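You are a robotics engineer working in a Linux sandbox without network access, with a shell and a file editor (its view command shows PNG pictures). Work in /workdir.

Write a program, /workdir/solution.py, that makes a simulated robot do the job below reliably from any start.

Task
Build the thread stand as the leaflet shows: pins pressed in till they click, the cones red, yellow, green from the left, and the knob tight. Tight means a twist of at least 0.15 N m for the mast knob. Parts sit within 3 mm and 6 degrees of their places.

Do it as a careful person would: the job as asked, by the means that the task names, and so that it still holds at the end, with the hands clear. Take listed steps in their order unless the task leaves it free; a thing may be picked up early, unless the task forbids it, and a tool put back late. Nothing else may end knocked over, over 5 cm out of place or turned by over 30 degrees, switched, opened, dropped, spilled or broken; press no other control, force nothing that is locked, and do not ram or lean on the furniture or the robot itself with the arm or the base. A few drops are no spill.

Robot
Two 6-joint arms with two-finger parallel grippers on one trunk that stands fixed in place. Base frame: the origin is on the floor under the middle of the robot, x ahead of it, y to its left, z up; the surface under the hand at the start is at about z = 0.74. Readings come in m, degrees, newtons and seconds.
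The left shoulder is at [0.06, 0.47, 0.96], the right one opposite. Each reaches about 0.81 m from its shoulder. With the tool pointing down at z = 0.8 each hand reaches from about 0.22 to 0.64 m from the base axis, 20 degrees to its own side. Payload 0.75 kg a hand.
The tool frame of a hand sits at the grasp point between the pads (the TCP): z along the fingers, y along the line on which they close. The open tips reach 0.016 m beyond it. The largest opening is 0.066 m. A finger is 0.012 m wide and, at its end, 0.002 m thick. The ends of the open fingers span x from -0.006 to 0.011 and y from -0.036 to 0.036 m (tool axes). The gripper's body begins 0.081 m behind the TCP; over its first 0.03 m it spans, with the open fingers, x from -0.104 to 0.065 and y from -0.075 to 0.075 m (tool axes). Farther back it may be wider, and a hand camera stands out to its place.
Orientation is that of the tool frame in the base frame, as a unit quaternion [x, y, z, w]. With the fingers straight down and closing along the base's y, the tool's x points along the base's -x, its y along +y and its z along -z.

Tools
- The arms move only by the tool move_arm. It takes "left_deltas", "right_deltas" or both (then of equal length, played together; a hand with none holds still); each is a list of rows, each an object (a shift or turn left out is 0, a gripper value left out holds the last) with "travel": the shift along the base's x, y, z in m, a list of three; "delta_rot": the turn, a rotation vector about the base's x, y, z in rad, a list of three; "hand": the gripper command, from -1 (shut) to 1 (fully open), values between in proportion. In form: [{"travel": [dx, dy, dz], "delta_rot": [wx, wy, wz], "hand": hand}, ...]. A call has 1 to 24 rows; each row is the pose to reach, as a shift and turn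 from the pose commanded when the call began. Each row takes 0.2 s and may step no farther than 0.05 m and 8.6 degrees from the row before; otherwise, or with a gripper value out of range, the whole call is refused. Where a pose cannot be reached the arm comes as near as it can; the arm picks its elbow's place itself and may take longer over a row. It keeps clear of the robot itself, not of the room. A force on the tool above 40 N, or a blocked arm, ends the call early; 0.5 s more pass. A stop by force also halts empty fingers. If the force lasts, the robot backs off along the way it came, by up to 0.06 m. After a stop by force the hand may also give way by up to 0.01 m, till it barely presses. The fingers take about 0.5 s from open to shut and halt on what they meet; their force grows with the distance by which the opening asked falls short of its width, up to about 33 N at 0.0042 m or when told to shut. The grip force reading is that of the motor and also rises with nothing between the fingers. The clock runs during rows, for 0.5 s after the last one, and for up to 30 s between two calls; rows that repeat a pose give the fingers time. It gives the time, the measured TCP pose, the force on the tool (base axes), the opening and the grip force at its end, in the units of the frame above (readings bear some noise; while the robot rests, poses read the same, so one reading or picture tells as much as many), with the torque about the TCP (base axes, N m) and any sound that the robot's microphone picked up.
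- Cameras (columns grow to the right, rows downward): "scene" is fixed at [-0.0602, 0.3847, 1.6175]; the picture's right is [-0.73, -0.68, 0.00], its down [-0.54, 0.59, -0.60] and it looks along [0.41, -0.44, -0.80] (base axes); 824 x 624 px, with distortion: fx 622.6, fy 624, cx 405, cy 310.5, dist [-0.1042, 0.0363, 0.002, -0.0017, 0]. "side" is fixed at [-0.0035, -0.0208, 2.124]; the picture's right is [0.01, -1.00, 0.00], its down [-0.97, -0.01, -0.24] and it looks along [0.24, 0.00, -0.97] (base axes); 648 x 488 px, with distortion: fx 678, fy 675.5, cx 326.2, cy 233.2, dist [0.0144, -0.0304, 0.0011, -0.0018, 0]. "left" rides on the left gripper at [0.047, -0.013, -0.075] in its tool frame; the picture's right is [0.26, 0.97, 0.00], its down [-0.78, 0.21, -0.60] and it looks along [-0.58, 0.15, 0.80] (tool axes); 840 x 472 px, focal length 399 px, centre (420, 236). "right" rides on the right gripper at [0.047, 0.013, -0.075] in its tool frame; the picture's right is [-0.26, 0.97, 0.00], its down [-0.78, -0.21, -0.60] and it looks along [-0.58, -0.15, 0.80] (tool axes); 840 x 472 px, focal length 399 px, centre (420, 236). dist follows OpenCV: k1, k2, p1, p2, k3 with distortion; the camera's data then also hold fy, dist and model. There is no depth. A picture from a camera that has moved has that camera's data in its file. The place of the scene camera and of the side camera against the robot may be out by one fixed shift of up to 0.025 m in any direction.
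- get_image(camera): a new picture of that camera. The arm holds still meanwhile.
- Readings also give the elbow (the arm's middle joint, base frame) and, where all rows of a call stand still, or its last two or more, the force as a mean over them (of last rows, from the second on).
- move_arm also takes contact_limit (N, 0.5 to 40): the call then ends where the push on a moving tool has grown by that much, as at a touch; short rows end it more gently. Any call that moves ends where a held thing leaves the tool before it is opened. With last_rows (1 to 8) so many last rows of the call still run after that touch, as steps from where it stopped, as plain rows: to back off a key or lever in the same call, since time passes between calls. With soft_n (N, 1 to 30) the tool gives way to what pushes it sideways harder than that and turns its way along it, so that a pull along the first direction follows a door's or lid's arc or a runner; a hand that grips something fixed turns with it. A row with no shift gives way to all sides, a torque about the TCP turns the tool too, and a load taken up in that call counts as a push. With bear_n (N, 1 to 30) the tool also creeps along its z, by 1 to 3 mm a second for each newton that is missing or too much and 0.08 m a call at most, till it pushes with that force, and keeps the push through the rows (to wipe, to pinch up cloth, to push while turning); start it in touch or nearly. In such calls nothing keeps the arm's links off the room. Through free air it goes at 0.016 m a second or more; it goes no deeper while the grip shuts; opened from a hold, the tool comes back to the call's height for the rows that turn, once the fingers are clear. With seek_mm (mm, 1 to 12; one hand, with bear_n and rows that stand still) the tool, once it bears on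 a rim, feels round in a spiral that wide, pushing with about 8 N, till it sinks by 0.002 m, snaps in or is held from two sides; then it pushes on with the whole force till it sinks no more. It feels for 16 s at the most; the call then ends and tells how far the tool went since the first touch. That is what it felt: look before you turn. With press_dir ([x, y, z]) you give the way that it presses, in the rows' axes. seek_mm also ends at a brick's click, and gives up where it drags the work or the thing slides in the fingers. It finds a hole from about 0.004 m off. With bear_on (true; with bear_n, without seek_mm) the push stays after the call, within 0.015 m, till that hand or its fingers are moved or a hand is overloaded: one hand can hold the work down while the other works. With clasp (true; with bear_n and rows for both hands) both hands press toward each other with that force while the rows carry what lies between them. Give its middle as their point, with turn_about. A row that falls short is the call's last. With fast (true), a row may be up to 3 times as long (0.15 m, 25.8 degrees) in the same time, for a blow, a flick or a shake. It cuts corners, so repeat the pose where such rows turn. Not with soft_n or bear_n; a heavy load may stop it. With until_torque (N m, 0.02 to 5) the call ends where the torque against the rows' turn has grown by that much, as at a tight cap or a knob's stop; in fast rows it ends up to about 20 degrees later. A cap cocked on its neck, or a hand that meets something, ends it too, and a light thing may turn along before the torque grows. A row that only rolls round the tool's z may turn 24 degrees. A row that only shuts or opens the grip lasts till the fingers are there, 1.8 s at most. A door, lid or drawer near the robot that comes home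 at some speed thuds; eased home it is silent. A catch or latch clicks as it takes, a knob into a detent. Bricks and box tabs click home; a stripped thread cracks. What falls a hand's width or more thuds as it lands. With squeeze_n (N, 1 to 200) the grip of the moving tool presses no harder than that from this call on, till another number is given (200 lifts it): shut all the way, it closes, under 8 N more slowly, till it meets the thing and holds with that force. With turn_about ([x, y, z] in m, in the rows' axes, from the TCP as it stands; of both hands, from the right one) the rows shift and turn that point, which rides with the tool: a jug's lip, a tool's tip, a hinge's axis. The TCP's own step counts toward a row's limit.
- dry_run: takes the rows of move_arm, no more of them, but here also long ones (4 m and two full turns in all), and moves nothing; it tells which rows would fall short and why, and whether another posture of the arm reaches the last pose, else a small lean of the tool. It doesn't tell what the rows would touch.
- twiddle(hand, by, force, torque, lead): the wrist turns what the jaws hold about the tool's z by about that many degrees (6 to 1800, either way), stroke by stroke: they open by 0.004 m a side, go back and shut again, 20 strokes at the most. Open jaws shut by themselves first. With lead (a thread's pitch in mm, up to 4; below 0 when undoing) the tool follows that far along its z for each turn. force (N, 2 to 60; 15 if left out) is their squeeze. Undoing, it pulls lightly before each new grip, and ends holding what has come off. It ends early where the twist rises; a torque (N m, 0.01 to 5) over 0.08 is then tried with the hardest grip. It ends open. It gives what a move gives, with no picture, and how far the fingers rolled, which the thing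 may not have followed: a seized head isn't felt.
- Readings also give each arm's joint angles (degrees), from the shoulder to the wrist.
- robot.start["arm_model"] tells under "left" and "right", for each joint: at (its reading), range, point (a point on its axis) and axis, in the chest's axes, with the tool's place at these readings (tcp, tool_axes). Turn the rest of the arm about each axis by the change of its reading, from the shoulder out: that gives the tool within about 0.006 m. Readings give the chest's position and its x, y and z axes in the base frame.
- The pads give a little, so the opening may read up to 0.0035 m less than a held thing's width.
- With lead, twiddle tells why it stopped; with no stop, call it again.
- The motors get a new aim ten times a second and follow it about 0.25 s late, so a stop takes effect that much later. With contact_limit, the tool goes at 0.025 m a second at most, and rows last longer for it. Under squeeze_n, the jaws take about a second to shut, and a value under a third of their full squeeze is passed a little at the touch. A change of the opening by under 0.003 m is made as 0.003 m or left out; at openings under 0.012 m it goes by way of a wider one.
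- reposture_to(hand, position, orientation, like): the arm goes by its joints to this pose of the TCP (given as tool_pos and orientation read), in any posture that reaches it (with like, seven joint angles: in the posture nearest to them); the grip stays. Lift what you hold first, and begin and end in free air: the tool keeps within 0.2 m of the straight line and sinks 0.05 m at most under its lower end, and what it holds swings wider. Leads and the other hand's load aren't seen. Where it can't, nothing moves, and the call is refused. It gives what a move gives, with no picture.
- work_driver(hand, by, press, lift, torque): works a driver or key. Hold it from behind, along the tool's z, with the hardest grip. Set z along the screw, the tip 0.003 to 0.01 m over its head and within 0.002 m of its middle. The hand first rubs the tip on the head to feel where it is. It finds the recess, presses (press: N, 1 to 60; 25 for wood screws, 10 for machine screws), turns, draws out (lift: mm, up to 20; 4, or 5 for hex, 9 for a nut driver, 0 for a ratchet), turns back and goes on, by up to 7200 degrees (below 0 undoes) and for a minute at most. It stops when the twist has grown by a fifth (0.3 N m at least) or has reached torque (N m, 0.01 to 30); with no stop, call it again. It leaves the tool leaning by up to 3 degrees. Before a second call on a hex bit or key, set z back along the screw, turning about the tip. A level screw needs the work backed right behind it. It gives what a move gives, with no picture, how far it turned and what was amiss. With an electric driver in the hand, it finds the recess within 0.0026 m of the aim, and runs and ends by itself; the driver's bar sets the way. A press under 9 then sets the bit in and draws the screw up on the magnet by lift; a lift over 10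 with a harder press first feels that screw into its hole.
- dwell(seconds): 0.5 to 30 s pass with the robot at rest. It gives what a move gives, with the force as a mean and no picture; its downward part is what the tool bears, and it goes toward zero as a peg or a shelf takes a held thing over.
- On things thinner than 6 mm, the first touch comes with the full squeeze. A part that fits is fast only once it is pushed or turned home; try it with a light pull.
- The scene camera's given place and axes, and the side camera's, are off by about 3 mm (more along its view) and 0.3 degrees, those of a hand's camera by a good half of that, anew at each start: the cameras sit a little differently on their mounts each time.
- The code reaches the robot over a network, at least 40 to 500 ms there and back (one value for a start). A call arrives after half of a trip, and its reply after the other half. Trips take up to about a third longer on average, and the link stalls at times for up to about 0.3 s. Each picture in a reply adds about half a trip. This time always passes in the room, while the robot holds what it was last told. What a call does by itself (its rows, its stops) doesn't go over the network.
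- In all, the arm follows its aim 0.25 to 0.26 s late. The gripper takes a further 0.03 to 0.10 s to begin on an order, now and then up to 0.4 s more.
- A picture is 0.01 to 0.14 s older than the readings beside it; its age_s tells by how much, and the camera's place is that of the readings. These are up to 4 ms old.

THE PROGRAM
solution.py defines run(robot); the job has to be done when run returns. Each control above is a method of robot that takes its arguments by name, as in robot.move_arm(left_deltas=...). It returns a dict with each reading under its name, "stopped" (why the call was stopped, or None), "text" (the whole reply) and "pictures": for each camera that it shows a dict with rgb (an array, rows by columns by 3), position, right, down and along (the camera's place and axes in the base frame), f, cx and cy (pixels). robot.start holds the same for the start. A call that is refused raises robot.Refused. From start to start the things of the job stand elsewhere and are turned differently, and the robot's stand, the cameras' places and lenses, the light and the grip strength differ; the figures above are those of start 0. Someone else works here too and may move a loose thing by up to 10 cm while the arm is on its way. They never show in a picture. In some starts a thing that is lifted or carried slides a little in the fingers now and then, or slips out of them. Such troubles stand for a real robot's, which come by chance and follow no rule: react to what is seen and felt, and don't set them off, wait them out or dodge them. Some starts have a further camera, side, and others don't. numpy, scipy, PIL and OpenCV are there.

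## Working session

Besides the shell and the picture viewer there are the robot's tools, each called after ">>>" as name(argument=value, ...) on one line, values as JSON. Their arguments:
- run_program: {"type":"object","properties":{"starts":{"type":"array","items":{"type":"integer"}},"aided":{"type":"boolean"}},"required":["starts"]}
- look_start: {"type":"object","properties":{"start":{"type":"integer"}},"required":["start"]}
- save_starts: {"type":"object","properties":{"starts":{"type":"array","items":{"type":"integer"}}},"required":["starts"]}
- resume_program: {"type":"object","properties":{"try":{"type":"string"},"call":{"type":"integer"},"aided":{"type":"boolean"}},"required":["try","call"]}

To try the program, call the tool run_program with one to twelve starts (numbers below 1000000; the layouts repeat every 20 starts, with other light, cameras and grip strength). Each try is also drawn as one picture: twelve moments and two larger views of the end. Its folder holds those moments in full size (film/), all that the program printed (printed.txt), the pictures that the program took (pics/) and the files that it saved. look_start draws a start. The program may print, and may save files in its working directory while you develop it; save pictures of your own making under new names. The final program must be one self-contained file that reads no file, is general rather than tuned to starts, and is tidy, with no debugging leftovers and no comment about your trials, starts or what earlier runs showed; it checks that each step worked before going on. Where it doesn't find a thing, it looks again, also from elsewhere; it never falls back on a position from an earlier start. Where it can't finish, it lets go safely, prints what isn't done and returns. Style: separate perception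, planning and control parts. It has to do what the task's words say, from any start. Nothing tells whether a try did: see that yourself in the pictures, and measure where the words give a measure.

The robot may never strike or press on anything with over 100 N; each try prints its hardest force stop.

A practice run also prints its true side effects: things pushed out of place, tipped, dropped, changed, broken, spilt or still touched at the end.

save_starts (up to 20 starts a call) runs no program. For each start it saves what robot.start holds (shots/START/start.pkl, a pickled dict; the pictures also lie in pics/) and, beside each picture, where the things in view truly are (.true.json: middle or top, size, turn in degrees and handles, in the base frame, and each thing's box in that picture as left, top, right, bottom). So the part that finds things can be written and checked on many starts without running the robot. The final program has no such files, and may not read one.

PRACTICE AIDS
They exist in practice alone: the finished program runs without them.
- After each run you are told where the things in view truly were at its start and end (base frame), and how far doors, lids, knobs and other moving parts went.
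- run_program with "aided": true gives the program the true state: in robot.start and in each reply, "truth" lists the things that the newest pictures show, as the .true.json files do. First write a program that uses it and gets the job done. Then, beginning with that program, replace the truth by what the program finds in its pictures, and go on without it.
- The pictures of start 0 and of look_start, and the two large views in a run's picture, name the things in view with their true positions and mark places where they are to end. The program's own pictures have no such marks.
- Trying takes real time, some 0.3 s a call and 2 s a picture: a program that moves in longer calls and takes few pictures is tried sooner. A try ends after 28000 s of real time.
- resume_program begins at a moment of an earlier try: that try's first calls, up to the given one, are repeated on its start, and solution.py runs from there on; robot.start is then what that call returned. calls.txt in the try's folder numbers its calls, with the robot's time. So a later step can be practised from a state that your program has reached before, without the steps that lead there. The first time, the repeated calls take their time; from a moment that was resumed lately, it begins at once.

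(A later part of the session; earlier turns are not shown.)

```bash
cd /workdir; cat src/40_planning.py src/50_control.py
```

```text
# ==================================================================================================
# Planning: postures, clear paths and places to look from
# ==================================================================================================

DOWN = np.diag([-1.0, 1.0, -1.0])


def attitude(bearing, tilt):
    """The tool's rotation with the fingers leaning by `tilt` from straight down toward `bearing`."""
    return turn(Z * bearing) @ turn(-Y * tilt) @ DOWN


def tool_at(point, rotation, tool_point):
    """The tool pose that brings a point of the tool frame to a point in the room."""
    return pose(point - rotation @ tool_point, rotation)


def clearance(points, solids):
    return distances(points, solids).min()


class Arm:
    """An arm as the planner knows it: read joint angles against true poses in the stand frame."""

    LOWEST = np.radians([-120, -80, 37, -110, 15, -168])
    HIGHEST = np.radians([120, 65, 150, 110, 120, 168])

    def __init__(self, name, calibration):
        self.name, self.calibration, self.chain = name, calibration, calibration.chains[name]

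    @property
    def shoulder(self):
        return carry(self.calibration.frame(self.name), self.chain.points[1])

    @property
    def mount(self):
        return self.calibration.mount(self.name)

    def bend(self, q):
        return self.calibration.bend(self.name, self.chain.weight_torques(q))

    def tool(self, q):
        return self.calibration.frame(self.name) @ self.chain.forward(q + self.bend(q))

    def joints(self, tool, slack=0.0):
        """The joint angles for a tool pose, or None if they lie outside the working range."""
        q = self.chain.solve(inverse(self.calibration.frame(self.name)) @ tool)
        if q is None or (q < self.LOWEST - 0.2).any() or (q > self.HIGHEST + 0.2).any():
            return None
        q = q - self.bend(q)
        return q if ((q > self.LOWEST - slack) & (q < self.HIGHEST + slack)).all() else None

    def strain(self, q):
        """Grows from 0 toward 1 for each joint that nears the end of its working range."""
        room = np.minimum(q - self.LOWEST, self.HIGHEST - q) / np.radians([10, 10, 14, 50, 25, 40])
        return (np.maximum(1 - room, 0) ** 2).sum()

    def outward(self, point):
        """The bearing from the shoulder to a point."""
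        return np.arctan2(*(point - self.shoulder)[1::-1])


def straight_path(arm, start, goal, pivot=(0, 0, 0)):
    """Joint angles that take a point of the tool along a straight line, or None."""
    start, goal = start @ pose(pivot), goal @ pose(pivot)
    twist = gap(goal, start)
    count = int(2 + norm(twist[:3]) / (8 * MM) + norm(twist[3:]) / (4 * DEG))
    path = [arm.joints(nudged(start, part * twist) @ inverse(pose(pivot)), 5 * DEG)
            for part in np.linspace(0, 1, count)]
    return None if any(q is None for q in path) else np.array(path)


def clear_path(arm, start, goal, points, solids, margin=14 * MM):
    """Joint angles that take the points of a hand from one posture to another past the solids.

    The arm lifts and draws in on the way as far as it has to. Near the two ends the path may be
    as tight as they are themselves.
    """
    def room(q):
        return clearance(carry(arm.tool(q), points), solids)

    parts = np.linspace(0, 1, 25)
    ease = np.clip(np.minimum(parts, 1 - parts) / 0.2, 0, 1)
    allowed = np.where(parts < 0.5, min(room(start), margin), min(room(goal), margin)) - 2 * MM
    allowed = allowed + ease * (margin - allowed)
    for lift, draw in np.radians([(0, 0), (4, 0), (8, 0), (14, 0), (22, 0), (22, 25), (32, 0), (32, 30), (45, 30)]):
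        along = np.clip((parts - 0.12) / 0.76, 0, 1) if lift else parts
        detour = np.array([0, -lift - draw, draw, 0, lift, 0])
        path = np.clip(start + np.outer(along, goal - start) + np.outer(ease, detour),
                       arm.LOWEST - 6 * DEG, arm.HIGHEST + 6 * DEG)
        if all(room(q) > least for q, least in zip(path[1:-1], allowed[1:-1])):
            return path
    return None


Vantage = namedtuple("Vantage", "q tool eye")


def vantages(arm, point, distance, points, solids, tilts=(-30, -15, 0, 15, 30, 45)):
    """Clear postures from which the hand's camera sees a point between the open fingers."""
    camera = arm.mount[:3, 3]
    sight = camera + distance * unit(TIP - camera)
    found = []
    for bearing in arm.outward(point) + np.radians(np.arange(-120, 121, 20)):
        for tilt in np.radians(tilts):
            tool = tool_at(point, attitude(bearing, tilt), sight)
            q = arm.joints(tool)
            if q is not None and clearance(carry(tool, points), solids) > 20 * MM:
                found.append(Vantage(q, tool, carry(tool, camera)))
    return found


# ---- grasps ---------------------------------------------------------------------------------------

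PINCH = np.array([3.5, 0, 13]) * MM       # the middle of the patch with which the fingers hold
LIFT = 28 * MM                            # by which a part is first raised straight up

# `tool` is the tool's pose in the part's frame, `width` the part's where it is held, `opening`
# that of the fingers on their way to it, and `cost` grows as the grasp gets less sure.
Grasp = namedtuple("Grasp", "tool width opening cost")
Posture = namedtuple("Posture", "cost tool")
Transfer = namedtuple("Transfer", "cost hand part grasp pick place")


def grasps(kind):
    """The ways to hold a part, the surest first."""
    def family(points, bearing, tilts, width, room, best_tilt=0):
        return [Grasp(tool_at(np.array(point) * MM, attitude(bearing, tilt * DEG), PINCH), width * MM,
                      (width + room) * MM, 0.15 * i + ((abs(tilt) - best_tilt) / 25) ** 2)
                for i, point in enumerate(points) for tilt in tilts]

    leaning = [0, 8, -8, 15, -15, 22, -22, 30, -30, 38, -38]
    options = {"pin": lambda: family([(0, 0, 38), (0, 0, 52), (0, 0, 68)], 0, leaning, 12, 14),
               "holder": lambda: family([(0, 0, 15)], 0, leaning, 33, 18),
               "cone": lambda: family([(0, 0, 78)], 0, leaning, 43, 20),
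               "mast": lambda: family([(0, 0, 150), (0, 0, 165), (0, 0, 135)], 0, [45, 55, 65, 75, -45, -55, -65], 14, 14, 50),
               "thread guide": lambda: [grasp for sign in (1, -1) for way in (1, -1) for grasp in family(
                   [(0, sign * y, 4.5) for y in (24, 42, 60)], way * np.pi / 2, leaning, 24, 14)],
               "knob": lambda: family([(0, 0, 9)], 0, leaning[:7], 29, 16)}[kind.name]()
    return sorted(options, key=lambda grasp: grasp.cost)


def turns(repeat):
    return [pose(rotation=turn(Z * angle)) for angle in np.arange(0, 2 * np.pi - 1e-6, repeat or 15 * DEG)]


def backed(tool, distance=65 * MM):
    return tool @ pose(-distance * Z)


def best_posture(arm, tools, lift, opening, solids):
    """Of some tool poses, the one that the arm reaches best; it must also be free to rise from it
    by `lift`, and to back away from it."""
    reached = []
    for tool in tools:
        ends = [tool, shifted(tool, lift * Z), backed(tool)]
        joints = list(takewhile(lambda q: q is not None, map(arm.joints, ends)))
        if len(joints) == len(ends):
            reached.append((max(map(arm.strain, joints)) + 0.04 * abs(joints[0][5]), ends))
    points, best = gripper_points(opening), None
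    low, high = [s for s in solids if is_low(s)], [s for s in solids if not is_low(s)]
    for strain, (tool, *ends) in sorted(reached, key=lambda option: option[0]):
        if best is not None and strain > best.cost:
            break
        sweep = np.vstack([carry(tool, points)] + [carry(nudged(tool, gap(end, tool) * part), points)
                                                   for end in ends for part in (0.33, 0.66, 1)])
        room = clearance(sweep, high)
        cost = strain + 1.5 * max(1 - room / (12 * MM), 0) ** 2
        if room > 3 * MM and (best is None or cost < best.cost) and clearance(sweep, low) > 0.5 * MM:
            best = Posture(cost, tool)
    return best


def plan_transfer(hand, part, goals, rise, solids, limit=np.inf):
    """The best way for a hand to take a part to one of some poses, lowering it onto that by `rise`."""
    best = None
    for grasp in grasps(part.kind):
        limit = limit if best is None else best.cost
        if grasp.cost >= limit:
            break
        place = best_posture(hand.arm, [goal @ grasp.tool for goal in goals], rise, grasp.opening, solids)
        if place is not None and grasp.cost + place.cost < limit:
            pick = best_posture(hand.arm, [part.pose @ t @ grasp.tool for t in turns(part.kind.repeat)],
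                                LIFT, grasp.opening, solids)
            if pick is not None and grasp.cost + place.cost + pick.cost < limit:
                best = Transfer(grasp.cost + place.cost + pick.cost, hand, part, grasp, pick.tool, place.tool)
    return best


def is_low(solid):
    """Whether a solid is the bench, the plate or a rest, on which the fingers may close in."""
    return lean(solid.pose) < 0.1 and solid.pose[2, 3] + solid.half[2] < PLATE_TOP + MM and solid.half[:2].min() > 18 * MM and not solid.is_round


# ==================================================================================================
# Control
# ==================================================================================================

class Link:
    """Makes the calls to the robot, and keeps its latest readings and the sounds that it heard."""

    def __init__(self, robot):
        self.robot, self.reading, self.sounds = robot, robot.start, []

    def ask(self, tool, **arguments):
        try:
            reply = getattr(self.robot, tool)(**arguments)
        except self.robot.Refused as refusal:
            raise Setback(f"the robot refused a call: {refusal}") from refusal
        if reply.get("heard"):
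            self.sounds.append(reply["heard"])
        return reply

    def call(self, tool, **arguments):
        self.reading = self.ask(tool, **arguments)
        return self.reading

    def picture(self, camera):
        return self.ask("get_image", camera=camera)["pictures"][camera]

    def heard(self, *words):
        return any(word in sound for sound in self.sounds for word in words)


class Hand:
    """Moves one arm. Its joints trail their commands by a play that depends on the way they last
    turned, so the commands lead by as much, and what is left is taken out by the readings."""

    PLAY = np.radians([0.13, 0.28, 0.22, 0.21, 0.16, 0.17])
    PLAY_BY_LOAD = np.radians([0, 0.065, 0.03, 0, 0, 0])  # these three for each N m
    SAG_BY_LOAD = np.radians([0, 0.16, 0.1, 0, 0, 0])
    GIVE = np.radians([1.2, 0.22, 0.25, 5.5, 1.5, 5.5])
    FINE = (0.5, 0.5, 1.2, 0.7, 0.7, 1.0)                 # tolerances in millimetres and degrees
    ROUGH = (1.2, 1.2, 2.5, 1.2, 1.2, 2.0)

    def __init__(self, link, arm):
        self.link, self.arm, self.name, self.chain = link, arm, arm.name, arm.chain
        self.rebase(np.zeros(6))
        self.load, self.hold = None, None                 # the part in the fingers, and its pose in the tool frame

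    @property
    def q(self):
        """The joint angles, refined by the tool's place, which is read more finely."""
        q = np.radians(self.link.reading[f"{self.name}_joint angles"])[JOINTS]
        slope = self.chain.slope(q)[:3]
        miss = self.link.reading[f"{self.name}_tool_pos"] - self.chain.forward(q)[:3, 3]
        return q + slope.T @ np.linalg.solve(slope @ slope.T + 0.03 * np.eye(3), miss)

    @property
    def tool(self):
        return self.arm.tool(self.q)

    @property
    def opening(self):
        return self.link.reading[f"{self.name}_width"]

    @property
    def force(self):
        """How hard the tool bears down, in newtons."""
        reading = self.link.reading
        return reading.get(f"{self.name}_mean force", reading[f"{self.name}_wrist_force"])[2]

    def points(self):
        """Points all over the gripper and its load, in the tool frame."""
        solids = placed(self.load.kind.solids, self.hold) if self.load else []
        return np.vstack([gripper_points(self.opening)] + [surface_points(solid, 12 * MM) for solid in solids])

    def miss(self, goal, point):
        """The twist that a point of the tool still has to make to reach a tool pose."""
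        return gap(goal @ pose(point), self.tool @ pose(point))

    def command(self, q, play):
        torques = self.chain.weight_torques(q)
        return q + (self.PLAY + self.PLAY_BY_LOAD * np.abs(torques)) * play - self.SAG_BY_LOAD * torques

    def rebase(self, play):
        """Takes the robot's standing command to be the one that holds the arm where it is."""
        self.play = play
        self.aim = self.chain.forward(self.command(self.q, play))

    def send(self, commands, **options):
        """Plays joint commands as rows, and waits on the last; a stop is a setback."""
        poses = [self.aim]
        for command in commands:
            last = poses[-1]
            twist = gap(self.chain.forward(command), last)
            pieces = int(1 + max(norm(twist[:3]) / 0.048, norm(twist[3:]) / (8.4 * DEG)))
            poses += [nudged(last, twist * (i + 1) / pieces) for i in range(pieces)]
        poses.append(poses[-1])
        for first in range(1, len(poses), 24):
            batch = poses[first:first + 24]
            twists = [gap(t, self.aim) for t in batch]
            rows = [{"travel": twist[:3].tolist(), "delta_rot": twist[3:].tolist()} for twist in twists]
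            stopped = self.link.call("move_arm", **{f"{self.name}_deltas": rows}, **options)["stopped"]
            self.aim = batch[-1]
            if stopped:
                self.rebase(np.zeros(6))
                raise Stopped(f"the {self.name} arm {stopped}")

    # ---- through free air ----

    def timed(self, path, step):
        """Resamples a joint path into rows of about `step`, with a gentle start and end."""
        tools = [self.chain.forward(q) for q in path]
        twists = np.array([gap(b, a) for a, b in zip(tools, tools[1:])])
        lengths = np.maximum(np.linalg.norm(twists[:, :3], axis=1), 0.28 * np.linalg.norm(twists[:, 3:], axis=1))
        run = np.r_[0, np.cumsum(lengths + 1e-9)]
        count = int(np.ceil(run[-1] / step + (2 if run[-1] > step else 0)))
        pace = np.cumsum([min(i + 1, count - i, 3) for i in range(count)])
        return np.array([np.interp(run[-1] * pace / pace[-1], run, angles) for angles in np.transpose(path)]).T

    def move(self, path, step=30 * MM, **options):
        """Runs through a joint path from the present posture."""
        if path is None:
            raise Setback(f"the {self.name} arm has no way to its goal")
        last, play, commands = self.q, self.play, []
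        for q in self.timed([last, *path], step):
            play, last = np.where(np.abs(q - last) > 0.01 * DEG, np.sign(q - last), play), q
            commands.append(self.command(q, play))
        self.send(commands, **options)
        self.rebase(play)

    def glide(self, goal, step=12 * MM, **options):
        """Moves the tool along a straight line."""
        self.move(straight_path(self.arm, self.tool, goal), step, **options)

    # ---- by small steps ----

    def nudge(self, goal, point, tolerance=FINE, push=None):
        """One small step of a point of the tool toward its goal.

        Only the joints that help are turned; the others rest in the middle of their play. With
        `push` the tool may be in touch, and bears down by so many newtons more.
        """
        q, scale = self.q, TWIST_UNITS * tolerance
        slope = np.kron(np.eye(2), self.arm.calibration.frame(self.name)[:3, :3]) @ self.chain.slope(q, point)
        miss, options = self.miss(goal, point) / scale, []
        for subset in range(64):
            used = slope / scale[:, None] * ((subset >> np.arange(6)) & 1)
            change = np.linalg.solve(used.T @ used + np.eye(6) / (3 * DEG) ** 2, used.T @ miss)
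            options.append((norm(miss - used @ change) ** 2 + norm(used * 0.02 * DEG) ** 2, change))
        change = min(options, key=lambda option: option[0])[1]
        self.play = np.sign(change)
        if push is not None:
            self.play[1] = 1
        command = self.command(q + change, self.play) - self.GIVE * slope[2] * (push or 0)
        self.send([command])
        short = (q + change - self.q) * (change != 0)
        if push is not None:
            short -= np.linalg.solve(slope, [0, 0, slope[2] @ short, 0, 0, 0])
        self.aim = self.chain.forward(command - 0.45 * short)

    def settle(self, goal, point=TIP, tolerance=FINE):
        """Trims the posture till a point of the tool is at its goal; the limits ease with each try."""
        for tries in range(14):
            if np.abs(self.miss(goal, point) / TWIST_UNITS / tolerance).max() < 1 + 0.12 * tries:
                return
            self.nudge(goal, point, tolerance)
        raise Setback(f"the {self.name} arm does not come to its goal")

    def height(self, goal, point):
        return -self.miss(goal, point)[2]

    def lower(self, goal, point, floor, stride=3 * MM, lag=4.5 * MM):
        """Lowers a point of the tool over its goal till it rests on something or has come down to
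        a height `floor` over it; returns the height reached. `lag` limits how hard it bears."""
        aim = height = self.height(goal, point)
        stalls = 0
        while height > floor and stalls < 2:
            aim = max(aim - stride, height - max(lag, stride))
            self.nudge(shifted(goal, aim * Z), point, push=0)
            before, height = height, self.height(goal, point)
            print("      lower", (self.miss(goal, point) / TWIST_UNITS)[:3], self.force)  # DEBUG
            stalls = stalls + 1 if before - height < 0.4 * MM and aim < before - 0.9 * lag else 0
            if before - height < 0.5 * stride:
                stride = min(stride, lag)
        return height

    def press(self, goal, point, forces):
        """Bears down with some forces in turn, keeping a point over its goal, till a click is heard."""
        self.link.sounds.clear()
        push = 3.0
        for force in forces:
            push += np.clip(force - self.force, 0, 9)
            self.nudge(shifted(goal, self.height(goal, point) * Z), point, push=push)
            print("      press", (self.miss(goal, point) / TWIST_UNITS)[:3], round(push), self.force, self.link.sounds)  # DEBUG
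            if self.link.heard("snap", "click"):
                return True
        return False

    def ease(self):
        """Takes the load off the tool where it stands."""
        self.play = np.zeros(6)
        self.send([self.command(self.q, self.play)])

    def set_fingers(self, opening, squeeze=200):
        row = {"hand": float(np.clip(2 * opening / FULL_OPENING - 1, -1, 1))}
        self.link.call("move_arm", **{f"{self.name}_deltas": [row, row]}, squeeze_n=squeeze)
```

```bash
cd /workdir; cat src/70_job.py src/80_steps.py
```

```text
# ==================================================================================================
# The workplace: where things are, kept up to date by looking
# ==================================================================================================

class Part:
    def __init__(self, kind, colour):
        self.kind, self.colour = kind, colour
        self.name = f"{colour} {kind.name}" if kind is CONE else kind.name
        self.pose = None                  # until it has been found
        self.is_fitted = False

    @property
    def place(self):
        return self.pose[:3, 3]

    @property
    def solids(self):
        return [] if self.pose is None else placed(self.kind.solids, self.pose)


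class Workplace:
    """Both hands, and what has been learnt about the arms and the things on the board."""

    REST = np.radians([15, -25, 105, 0, 95, 15])
    UNSURVEYED = [box([-0.3, -0.5, 0], [0.3, 0.5, 0.12])]

    def __init__(self, robot):
        self.link = Link(robot)
        chains = {name: Chain(robot.start, name) for name in SIDES}
        mounts = {name: find_mount(View(robot.start["pictures"][name]), side, robot.start[f"{name}_width"])
                  for name, side in SIDES.items()}
        self.calibration = Calibration(chains, mounts, pose([0.4, 0, BOARD_HEIGHT]))
        self.hands = [Hand(self.link, Arm(name, self.calibration)) for name in SIDES]
        self.parts = ([Part(CONE, colour) for colour in ("red", "yellow", "green")]
                      + [Part(GUIDE, "orange"), Part(MAST, "grey")] + [Part(HOLDER, "white") for _ in HOLES]
                      + [Part(KNOB, "dark")] + [Part(PIN, "grey") for _ in HOLES])
        self.supports = []

    def other(self, hand):
        return next(other for other in self.hands if other is not hand)

    def fixtures(self):
        return FIXTURES + placed([PLATFORM], self.calibration.frame("left"))

    def things(self, without=None):
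        """The solids of all that is on the board or in a hand."""
        for hand in self.hands:
            if hand.load:
                hand.load.pose = hand.tool @ hand.hold
        return self.fixtures() + self.supports + [s for part in self.parts if part is not without for s in part.solids]

    def obstacles(self, hand):
        other = self.other(hand)
        unsure = self.UNSURVEYED if any(part.pose is None for part in self.parts) else []
        return self.things(hand.load) + unsure + gripper_solids(other.tool, other.opening)

    def travel(self, hand, q):
        hand.move(clear_path(hand.arm, hand.q, q, hand.points(), self.obstacles(hand)), (28 if hand.load else 42) * MM)

    def rest(self, hand):
        if np.abs(hand.q - self.REST).max() > 8 * DEG:
            self.travel(hand, self.REST)

    # ---- pictures ----

    def snap(self, hand):
        """A picture from a hand, with the camera's expected pose and that pose's covariance."""
        view, other = View(self.link.picture(hand.name)), self.other(hand)
        view.pose, covariance = self.calibration.camera(hand.name, hand.q, view)
        hide_fingers(view, view.pose @ inverse(hand.arm.mount), hand.opening)
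        hide_fingers(view, other.tool, other.opening, 3)
        view.arm_screens = [box(*corners, other.tool) for corners in GRIPPER_BOXES]
        return view, covariance

    def look(self, hand):
        """A picture from a hand; it refines the calibration if it shows enough of the landmarks."""
        view, covariance = self.snap(hand)
        view.screens = view.arm_screens + [s._replace(half=s.half + 2 * MM) for s in self.things()[len(FIXTURES):]]
        fit = find_camera(view, covariance)
        view.is_placed = fit.found > max(0.7 * fit.expected, 30)
        if view.is_placed:
            self.calibration.add(hand.name, hand.q, view, fit)
            view.pose = self.calibration.camera(hand.name, hand.q, view)[0]
        return view

    def screened(self, views, part):
        """Some views, set up so that all but one part hides what lies behind it."""
        for view in views:
            view.screens = view.arm_screens + [s._replace(half=s.half - 0.5 * MM * is_low(s)) for s in self.things(part)]
        return views

    def vantages(self, hand, point, distance, **options):
        return vantages(hand.arm, point, distance, hand.points(), self.obstacles(hand), **options)

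    # ---- the first look round ----

    def find_stand(self):
        """Looks over the bench from high up till the base plate shows, and tells which hand saw it."""
        for y in (0.05, -0.1, 0.2):
            for hand in self.hands:
                self.rest(self.other(hand))
                choice = self.vantages(hand, np.array([0, y * SIDES[hand.name], 0]), 0.33, tilts=(0, 15))
                self.travel(hand, min(choice, key=lambda v: hand.arm.strain(v.q) + norm(v.q[3:6:2]) / 4).q)
                stand = find_plate(self.snap(hand)[0])
                if stand is not None:
                    self.calibration.first_stand = self.calibration.first_stand @ stand
                    return hand
        raise Setback("the base plate is nowhere to be seen")

    def calibrate(self, hand):
        """Looks at the plate from the postures that teach most about the arm's errors."""
        self.rest(self.other(hand))
        choice = [v for distance in (0.24, 0.31) for v in self.vantages(hand, PLATE_TOP * Z, distance)]
        good = 0

        def merit(v):
            doubt = np.linalg.slogdet(self.calibration.camera(hand.name, v.q)[1])[1] if good else -2 * norm(v.q[3:6:2])
            return doubt - 2 * hand.arm.strain(v.q) - norm(v.q - hand.q) / 2

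        for _ in range(14):
            best = max(choice, key=merit)
            choice = [v for v in choice if v is not best]
            self.travel(hand, best.q)
            good += self.look(hand).is_placed
            if good == 5:
                return
        raise Setback(f"the {hand.name} camera cannot make out the base plate")

    def sweep(self, hand, aims, swing):
        """Pictures of some places on the board, taken by turns from a little left and right."""
        self.rest(self.other(hand))
        views = []
        for i, aim in enumerate(aims):
            bearing = hand.arm.outward(aim) + swing * (-1) ** i
            choice = self.vantages(hand, aim, 0.29, tilts=(-15, 0, 15, 30))
            if choice:
                best = min(choice, key=lambda v: hand.arm.strain(v.q) + abs(wrapped(heading(v.tool @ pose(rotation=DOWN)) - bearing))
                           + 2 * lean(v.tool @ pose(rotation=DOWN)))
                self.travel(hand, best.q)
                views.append(self.look(hand))
        return views

    def identify(self, views, part):
        """The fit and stance of a part among the things in some views that are not accounted for."""
        others = [s for other in self.parts if other is not part for s in other.solids]
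        best = None
        for stance in stances(part.kind, part.colour):
            for place in spot(views, part.kind, stance, 6):
                fit = fit_resting(self.screened(views, part), part.kind, place @ stance.pose)
                free = clearance(carry(fit.pose, surface_points(part.kind.solids[0], 10 * MM)), others) > -2 * MM
                if free and match(fit) > (match(best[0]) if best else 0.5):
                    best = fit, stance
                    if match(fit) > 0.7:
                        return best
        return best

    def recognise(self, views):
        """Finds in some views the parts whose places are not known."""
        for part in sorted(self.parts, key=lambda part: part.pose is None):
            found = self.identify(views, part) if part.pose is None else None
            if found:
                fit, stance = found
                part.pose = fit.pose
                self.supports += placed(stance.supports, fit.pose @ inverse(stance.pose))
            for view in views:
                for solid in part.solids:
                    view.mask(view.taken, surface_points(solid, 50 * MM), 2)

    def survey(self):
        """Looks over the board, from other sides again if need be, till all parts have been found."""
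        for swing in np.radians([20, -45, 70]):
            views = []
            for hand in self.hands:
                side = SIDES[hand.name]
                views += self.sweep(hand, [np.array([x, side * y, 0.02]) for x, y in
                                           ((-0.07, 0.19), (0.08, 0.2), (0.08, 0.33), (-0.07, 0.32))], side * swing)
            self.recognise(views)
            missing = [part.name for part in self.parts if part.pose is None]
            if not missing:
                return
        raise Setback(f"not found: {', '.join(missing)}")

    def begin(self):
        first = self.find_stand()
        self.calibrate(first)
        self.calibrate(self.other(first))
        self.survey()


# ==================================================================================================
# Handling parts
# ==================================================================================================

HOVER = 12 * MM                           # over the height at which a part would first touch

# Where a part is to end, by how much it is lowered onto that from the first touch, what it is
# put on, and whether it may sit turned about its axis.
Seat = namedtuple("Seat", "pose depth base repeat")


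def seat_poses(seat):
    return [seat.pose @ t for t in turns(seat.repeat)]


def aligned(seat, near):
    """The way of sitting in a seat that is nearest to a pose."""
    angle = heading(inverse(seat.pose) @ near)
    return seat.pose @ pose(rotation=turn(Z * (angle - wrapped(angle, seat.repeat) if seat.repeat else angle)))


def choose_transfer(work, parts, seat, limit=np.inf):
    """The best hand, part and grasp for bringing one of some parts to a seat."""
    best = None
    for part in parts:
        solids = [s for s in work.things(part)]
        for hand in sorted(work.hands, key=lambda hand: norm(hand.arm.shoulder - part.place)):
            best = plan_transfer(hand, part, seat_poses(seat), seat.depth + HOVER, solids, limit) or best
            limit = limit if best is None else best.cost
    return best


def sight(work, views, part, doubt, least=0.4):
    """Finds a part near where it is thought to be, and notes its pose."""
    fit = fit_part(work.screened(views, part), part.kind, part.pose, doubt, (12, 8, 5, 3, 2))
    print("   sight", part.name, round(match(fit), 2), fit.expected, gap(fit.pose, part.pose) / TWIST_UNITS, [v.is_placed for v in views])  # DEBUG
    show(views, part.kind, fit.pose)  # DEBUG
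    if match(fit) < least:
        raise Setback(f"the {part.name} is not where it should be")
    part.pose = fit.pose


def pick(work, transfer):
    """Takes a close look at a part, grips it and lifts it."""
    hand, part, grasp = transfer.hand, transfer.part, transfer.grasp
    in_part = inverse(part.pose) @ transfer.pick
    work.rest(work.other(hand))
    hand.set_fingers(FULL_OPENING)
    work.travel(hand, hand.arm.joints(backed(transfer.pick), 3 * DEG))
    sight(work, [work.look(hand)], part, spread([2, 2, 0.4], [0.3, 0.3, 2]))
    tool = part.pose @ in_part
    hand.set_fingers(grasp.opening)
    hand.glide(backed(tool, 55 * MM))
    hand.settle(backed(tool, 55 * MM), tolerance=hand.ROUGH)
    hand.glide(backed(tool, 2 * MM))
    hand.settle(tool, tolerance=(0.8, 0.8, 1, 1, 1, 1.5))
    hand.ease()
    hand.set_fingers(0, SQUEEZE.get(part.kind.name, 200))
    print("   width", hand.opening, "hold err", gap(inverse(hand.tool) @ part.pose, inverse(in_part)) / TWIST_UNITS)  # DEBUG
    if not -5 * MM < hand.opening - grasp.width < 4 * MM:
        raise Setback(f"the fingers closed to {hand.opening / MM:.0f} mm on the {part.name}")
    hold = inverse(hand.tool) @ part.pose
    hand.load, hand.hold = part, shifted(hold, (inverse(in_part) - hold)[1, 3] * Y)
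    hand.glide(shifted(hand.tool, LIFT * Z), 7 * MM)


SQUEEZE = {"cone": 20}


def watch(work, hand, targets, tools, count=2):
    """Pictures by the other hand, from different sides, of some points beside a hand's working poses."""
    watcher = work.other(hand)
    watcher.set_fingers(FULL_OPENING)
    swollen = [s._replace(half=s.half + 12 * MM) for tool in tools for s in gripper_solids(tool, FULL_OPENING)]
    body = gripper_solids(tools[0], hand.opening)
    screens = [s._replace(half=s.half - 2 * MM) for s in work.things(hand.load) + body[:1] + body[2:]]
    screens = [s for s in screens if distances(targets, [s]).min() > 0]
    middle, across, sights, views = np.mean(targets, axis=0), tools[0][:3, 1], [], []

    def merit(v):
        way = unit(middle - v.eye)
        flat = unit(way[:2])
        fresh = 1 - abs(flat @ sights[0]) ** 2 if sights else abs(flat @ unit(across[:2]))
        return (3 * np.mean(~blocked(v.eye, targets, screens)) + 1.5 * fresh - 1.2 * abs(way[2] + 0.3)
                - 5 * norm(middle - v.eye) - watcher.arm.strain(v.q))

    choice = [v for distance in (0.17, 0.21, 0.26, 0.33) for v in vantages(
        watcher.arm, middle, distance, watcher.points(), work.things() + swollen, (0, 15, 30, 45))]
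    for _ in range(count):
        for best in sorted(choice, key=merit, reverse=True)[:8]:
            path = clear_path(watcher.arm, watcher.q, best.q, watcher.points(), work.obstacles(watcher))
            if path is not None:
                watcher.move(path, 42 * MM)
                views.append(work.look(watcher))
                sights.append(unit((middle - best.eye)[:2]))
                break
    if not views:
        raise Setback(f"the {watcher.name} hand finds no place to watch from")
    return views


def bring(work, hand, seat, tool):
    """Carries a part to over its seat, and measures how it lies in the fingers."""
    part, hover = hand.load, shifted(tool, (seat.depth + HOVER) * Z)
    work.travel(hand, hand.arm.joints(hover, 3 * DEG))
    mouth = seat.pose[:3, 3] + seat.depth * Z
    targets = mouth + np.outer([1, 6, 14, 22, 30], Z) * MM
    views = watch(work, hand, targets, [hover, tool, backed(tool)]) + [work.look(hand)]
    at_pinch = np.kron(np.eye(2), hand.tool[:3, :3])
    to_part = lever(part.place - carry(hand.tool, PINCH)) @ at_pinch
    sight(work, views, part, to_part @ spread([3, 0.6, 3], [1.2, 5, 1.2]) @ to_part.T)
    hand.hold = inverse(hand.tool) @ part.pose
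    return views


def search_offsets():
    """Level offsets around a place, the nearest first."""
    return [np.zeros(3)] + [0.75 * MM * np.sqrt(i) * turn(Z * 2.4 * i) @ X for i in range(1, 12)]


def enter(hand, seat, lead):
    """Lowers a held part by `lead` past the first touch, trying beside the spot if it meets a rim.

    Returns the tool pose for the seated part.
    """
    point, target = hand.hold[:3, 3], aligned(seat, hand.tool @ hand.hold) @ inverse(hand.hold)
    for offset in search_offsets():
        goal = shifted(target, offset)
        above = shifted(goal, (seat.depth + 3 * MM) * Z)
        if abs(hand.height(above, point)) > 5 * MM:
            hand.glide(shifted(above, 1.5 * MM * Z), 6 * MM)
        hand.settle(above, point)
        print("    peck", offset / MM, hand.miss(above, point) / TWIST_UNITS)  # DEBUG
        if hand.lower(goal, point, seat.depth - lead) < seat.depth - lead:
            return goal
        hand.ease()
    raise Setback(f"the {hand.load.name} does not go on")


def let_go(work, hand, opening):
    """Opens the fingers and backs them off the part."""
    part = hand.load
    hand.ease()
    part.pose, hand.load = hand.tool @ hand.hold, None
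    hand.set_fingers(opening)
    hand.glide(backed(hand.tool))
    hand.set_fingers(FULL_OPENING)


def inspect(work, hand, part, guess):
    """Measures a part that has just been let go, with both hands' cameras."""
    part.pose = guess
    sight(work, [work.look(h) for h in work.hands], part, spread(2, 2.5))
    return gap(part.pose, guess)


def press_home(work, pin, seat):
    """Presses on the top of a pin with shut fingertips till it clicks."""
    top = carry(pin.pose, PIN_LENGTH * Z)
    options = []
    for hand in work.hands:
        for tilt in np.radians([0, 8, 15, 22, 30]):
            point = TIP + 4 * MM * X * min(tilt / (8 * DEG), 1)
            tool = tool_at(top, attitude(hand.arm.outward(top), tilt), point)
            posture = best_posture(hand.arm, [tool], HOVER, 0, work.things(pin))
            if posture:
                options.append((posture.cost + (tilt / (20 * DEG)) ** 2, hand, tool, point))
    _, hand, tool, point = min(options, key=lambda option: option[0])
    work.rest(work.other(hand))
    hand.set_fingers(0)
    work.travel(hand, hand.arm.joints(shifted(tool, 20 * MM * Z), 3 * DEG))
    hand.glide(shifted(tool, 4.5 * MM * Z), 6 * MM)
    hand.settle(shifted(tool, 3 * MM * Z), point)
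    if abs(hand.lower(tool, point, -2.5 * MM, lag=3.5 * MM)) > 2.5 * MM:
        raise Setback("the fingertips missed the top of the pin")
    upright = shifted(hand.tool, (seat.pose[:3, 3] - top) * [1, 1, 0])
    clicked = hand.press(upright, point, (12, 18, 23, 27, 31, 34, 36))
    hand.glide(shifted(hand.tool, 30 * MM * Z), 8 * MM)
    hand.set_fingers(FULL_OPENING)
    return clicked


def fit_pin(work, transfer, seat):
    hand, pin = transfer.hand, transfer.part
    goal = enter(hand, seat, 2.7 * MM)
    hand.lower(goal, PINCH, 5.5 * MM)
    clicked = hand.press(goal, PINCH, (11, 16))
    let_go(work, hand, transfer.grasp.opening)
    inspect(work, hand, pin, shifted(aligned(seat, pin.pose), (0 if clicked else 4.5) * MM * Z))
    if not clicked and not press_home(work, pin, seat):
        raise Setback("the pin did not click")


def slide_on(work, transfer, seat):
    hand = transfer.hand
    goal = enter(hand, seat, 8 * MM)
    height = hand.lower(goal, hand.hold[:3, 3], -4 * MM, 7 * MM, 6 * MM)
    print("   seated at", height / MM)  # DEBUG
    let_go(work, hand, transfer.grasp.opening)
```

```bash
cd /workdir; for f in dev/lib.py dev/sol.py dev/rec.py dev/exp.py; do echo "## $f"; cat $f; done; cat runs/020_start0/printed.txt; ls runs/020_start0
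```

```text
## dev/lib.py
import glob,pickle,sys
for _f in sorted(glob.glob('/workdir/src/*.py')): exec(compile(open(_f).read(),_f,'exec'))
np.set_printoptions(precision=2,suppress=True,linewidth=200)
def draw(view,items,scale=1,mask=True):
    """items: (edges or points, pose, colour)"""
    im=np.uint8(view.rgb[:,:,::-1]).copy()
    if mask:
        cs,_=cv2.findContours(view.hidden,cv2.RETR_LIST,cv2.CHAIN_APPROX_NONE);cv2.drawContours(im,cs,-1,(0,255,255),1)
    if scale!=1: im=cv2.resize(im,None,fx=scale,fy=scale,interpolation=cv2.INTER_CUBIC)
    for e,t,c in items:
        if len(e)==0: continue
        for u in view.project(carry(t,np.asarray(e)[:,:3])):
            if np.abs(u).max()<5000: cv2.circle(im,tuple(np.int32(np.rint((u+.5)*scale-.5))),1,c,-1)
    return im
def tile(ims,cols,out='/tmp/m.png'):
    H=max(i.shape[0] for i in ims);W=max(i.shape[1] for i in ims)
    ims=[cv2.copyMakeBorder(i,0,H-i.shape[0],0,W-i.shape[1],0) for i in ims]
    while len(ims)%cols: ims.append(np.zeros_like(ims[0]))
    cv2.imwrite(out,np.vstack([np.hstack(ims[i:i+cols]) for i in range(0,len(ims),cols)]))
def up(im): return cv2.rotate(im,cv2.ROTATE_180)
def cviews(run):
    V,T=pickle.load(open('/workdir/'+run+'/cv.pkl','rb'));out=[]
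    for n,d in V:
        v=View.__new__(View);v.__dict__=d;v.rgb=np.float32(v.rgb);v.channels={"colour":v.rgb};v.screens=[];v.name=n;out.append(v)
    D={(t['name'],tuple(t['centre'])):t for tt in T if tt for t in tt}
    b=np.array([k[1] for k in D if k[0]=='stand base'][0]);b[2]=.749
    return out,[(k[0],np.array(k[1])-b,t) for k,t in D.items()]
def rect(v,origin,ex,ey,xr,yr,s=6,grid=10):
    """plane picture; xr,yr in mm; ey points up"""
    xs=np.arange(xr[0],xr[1],1/s);ys=np.arange(yr[1],yr[0],-1/s);a,b=np.meshgrid(xs,ys)
    P=origin+(a[...,None]*ex+b[...,None]*ey)*MM;u=np.float32(v.project(P))
    im=np.uint8(np.clip(cv2.remap(v.rgb,u[...,0],u[...,1],cv2.INTER_CUBIC),0,255))[:,:,::-1].copy()
    if grid:
        for x in range(int(np.ceil(xr[0]/grid))*grid,xr[1],grid):
            for y in range(int(np.ceil(yr[0]/grid))*grid,yr[1],grid):
                cv2.circle(im,(int((x-xr[0])*s),int((yr[1]-y)*s)),2 if x and y else 3,(255,0,0) if x and y else (255,0,255),-1)
    return im
_shown=[0]
def show(views,kind,t):
    """saves crops of the views with the fitted outline"""
    ims=[]
    for v in views:
        e=part_shape(kind)(carry(inverse(t),v.eye))[0].edges
        if not len(e): continue
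        u=v.project(carry(t,e[:,:3]));s=v.sees(carry(t,e[:,:3]))
        im=draw(v,[(e[s],t,(0,0,255)),(e[~s],t,(255,128,0))],2,False)
        lo=np.clip(2*u.min(0)-70,0,2*v.size-80).astype(int);hi=np.clip(2*u.max(0)+70,lo+80,2*v.size).astype(int)
        c=up(im[lo[1]:hi[1],lo[0]:hi[0]]);k=min(400/c.shape[0],500/c.shape[1]);ims.append(cv2.resize(c,None,fx=k,fy=k,interpolation=cv2.INTER_AREA))
    if ims and 'runs' in os.getcwd(): _shown[0]+=1;tile(ims,len(ims),'s%03d.jpg'%_shown[0])
import os
## dev/sol.py
exec(open('/workdir/dev/lib.py').read())
import rec,os,time
KINDS={k.name:k for k in(PIN,HOLDER,CONE,MAST,GUIDE,KNOB)}
class Pk(pickle.Pickler):
    def persistent_id(s,o): return o.name if isinstance(o,Kind) else 'robot' if isinstance(o,(rec.Recorder,rec.Replayer)) else None
def save(obj,robot):
    if isinstance(robot,rec.Recorder): Pk(open(f'ck{robot.n}.pkl','wb')).dump(obj);print('[ck %d]'%robot.n)
def restore(path,robot):
    u=pickle.Unpickler(open(path,'rb'));u.persistent_load=lambda k:robot if k=='robot' else KINDS[k];return u.load()
def resume(robot):
    """dev/resume.txt: run and call"""
    a=open('/workdir/dev/resume.txt').read().split()
    if robot.start['time_s']==0 if 'time_s' in robot.start else False: return rec.Recorder(robot),None
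    r=rec.Recorder(robot,int(a[1]));return r,restore(f'/workdir/runs/{a[0]}/ck{a[1]}.pkl',r)
U6=np.r_[[MM]*3,[DEG]*3]
def truth(r,name,near=None):
    T=[t for t in r.get('truth',[]) if t['name']==name];return T
def tpin(r,name='spool pin',f=lambda t:abs(t['centre'][1])<.18 and t['centre'][0]>.33): return [(t['centre'],t.get('tilt'),t.get('foot_top_z')) for t in r.get('truth',[]) if t['name']==name and f(t)]
## dev/rec.py
"""Development only: records calls, replays them offline, keeps checkpoints."""
import pickle,os,glob,json,time
import numpy as np,cv2
class Refused(Exception): pass
def slim(r):
    r=dict(r)
    if r.get('pictures'): r['pictures']={c:{**p,'rgb':cv2.imencode('.png',p['rgb'],[cv2.IMWRITE_PNG_COMPRESSION,1])[1]} for c,p in r['pictures'].items()}
    return r
def fat(r):
    r=dict(r)
    if r.get('pictures'): r['pictures']={c:{**p,'rgb':cv2.imdecode(p['rgb'],1)} for c,p in r['pictures'].items()}
    return r
class Recorder:
    def __init__(s,robot,first=0):
        s.r=robot;s.start=robot.start;s.Refused=robot.Refused;s.n=first;s.f=open('log.pkl','wb');pickle.dump((first,slim(s.start)),s.f)
    def __getattr__(s,name):
        def call(**a):
            r=getattr(s.r,name)(**a);s.n+=1;pickle.dump((s.n,name,a,slim(r)),s.f);s.f.flush();s.last=r;return r
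        return call
def load(run):
    f=open(run+'/log.pkl','rb');first,start=pickle.load(f);L=[]
    while True:
        try: L.append(pickle.load(f))
        except EOFError: return first,fat(start),L
class End(BaseException): pass
class Replayer:
    Refused=Refused
    def __init__(s,run,at=None):
        first,s.start,s.L=load(run);s.n=first if at is None else at;s.L={c[0]:c for c in s.L}
    def __getattr__(s,name):
        def call(**a):
            s.n+=1
            if s.n not in s.L: raise End('log ends')
            _,nm,b,r=s.L[s.n]
            if nm!=name or a.keys()!=b.keys(): raise End(f'diverged at {s.n}: {name} {list(a)} vs {nm} {list(b)}')
            s.last=fat(r);return s.last
        return call
## dev/exp.py
import sys;sys.path.insert(0,'/workdir/dev')
from sol import *
def run(robot):
    robot,w=resume(robot);w.link.sounds=[]
    for h in w.hands: h.rebase(h.play)
    pins=[]
    for hole in HOLES:
        seat=Seat(pose(hole-PEG_LENGTH*Z),PEG_LENGTH,None,0)
        tr=choose_transfer(w,[p for p in w.parts if p.kind is PIN and not p.is_fitted],seat)
        print(tr.part.name,tr.hand.name,round(tr.cost,2),round(tr.grasp.cost,2),tr.hand.arm.joints(tr.place)/DEG)
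        pick(w,tr);bring(w,tr.hand,seat,tr.place);fit_pin(w,tr,seat);tr.part.pose=seat.pose;tr.part.is_fitted=True;pins.append(tr.part)
        print(tpin(w.link.reading));save((w,pins),robot)
pin right 0.44 0.36 [59.49 53.07 55.4   2.81 58.99  2.52]
   sight pin 0.7 54 [-0.26  0.53 -0.24  0.12 -0.16  0.  ] [False]
   width 0.0106 hold err [ 0.35  1.24 -1.12 -0.17  0.03 -0.1 ]
   sight pin 0.69 103 [ 0.07  0.6  -0.02  0.23  0.08 -0.  ] [True, True, True]
    peck [0. 0. 0.] [-0.13 -0.57 -0.54 -0.13 -0.24  0.22]
      lower [ -1.73  -1.72 -13.21] 2.8
      lower [ 0.3  -0.13 -9.85] 1.5
      lower [-0.18 -1.54 -9.69] 6.1
      lower [-0.38 -1.88 -8.53] 5.1
      lower [-0.59 -2.26 -8.26] 5.9
      lower [-0.55 -2.22 -8.03] 7.2
    peck [-0.55  0.51  0.  ] [ 0.19 -0.09 -0.35 -0.19  0.02  0.34]
      lower [ -0.53  -1.21 -13.48] 2.2
      lower [ -1.38  -1.05 -12.13] 2.7
      lower [ 0.39  0.72 -9.65] 1.7
      lower [ 0.22  0.56 -9.08] 4.7
      lower [ 0.22  0.6  -8.9 ] 5.1
      lower [ 0.13  0.36 -8.64] 5.4
    peck [ 0.09 -1.06  0.  ] [ 0.12  0.48  0.61  0.26 -0.33  0.24]
      lower [ 0.86 -0.21 -8.17] 3.7
      lower [ 1.   -0.25 -7.37] 0.9
      lower [ 1.1  -0.27 -7.3 ] 0.6
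      lower [ 1.02 -0.39 -7.37] 2.1
      lower [ 1.19 -0.35 -7.36] 0.6
      press [ 2.63  2.44 -4.66] 12 8.6 []
      press [ 2.36  2.71 -3.5 ] 19 21.9 []
   sight pin 0.61 118 [-0.85 -0.86  0.09  1.04 -0.01 -0.  ] [True, True]
      lower [ 0.55 -0.48  0.13] 1.8
      lower [-0.96  1.55  1.46] 3.0
      lower [-0.54  0.65  3.76] 1.6
Traceback (most recent call last):
  File "<string>", line 11, in run
  File "/workdir/src/80_steps.py", line 192, in fit_pin
    if not clicked and not press_home(work, pin, seat):
                           ~~~~~~~~~~^^^^^^^^^^^^^^^^^
  File "/workdir/src/80_steps.py", line 177, in press_home
    raise Setback("the fingertips missed the top of the pin")
sol.Setback: the fingertips missed the top of the pin
calls.txt
film
film.png
log.pkl
pics
printed.txt
s001.jpg
s002.jpg
s003.jpg
solution.py
```

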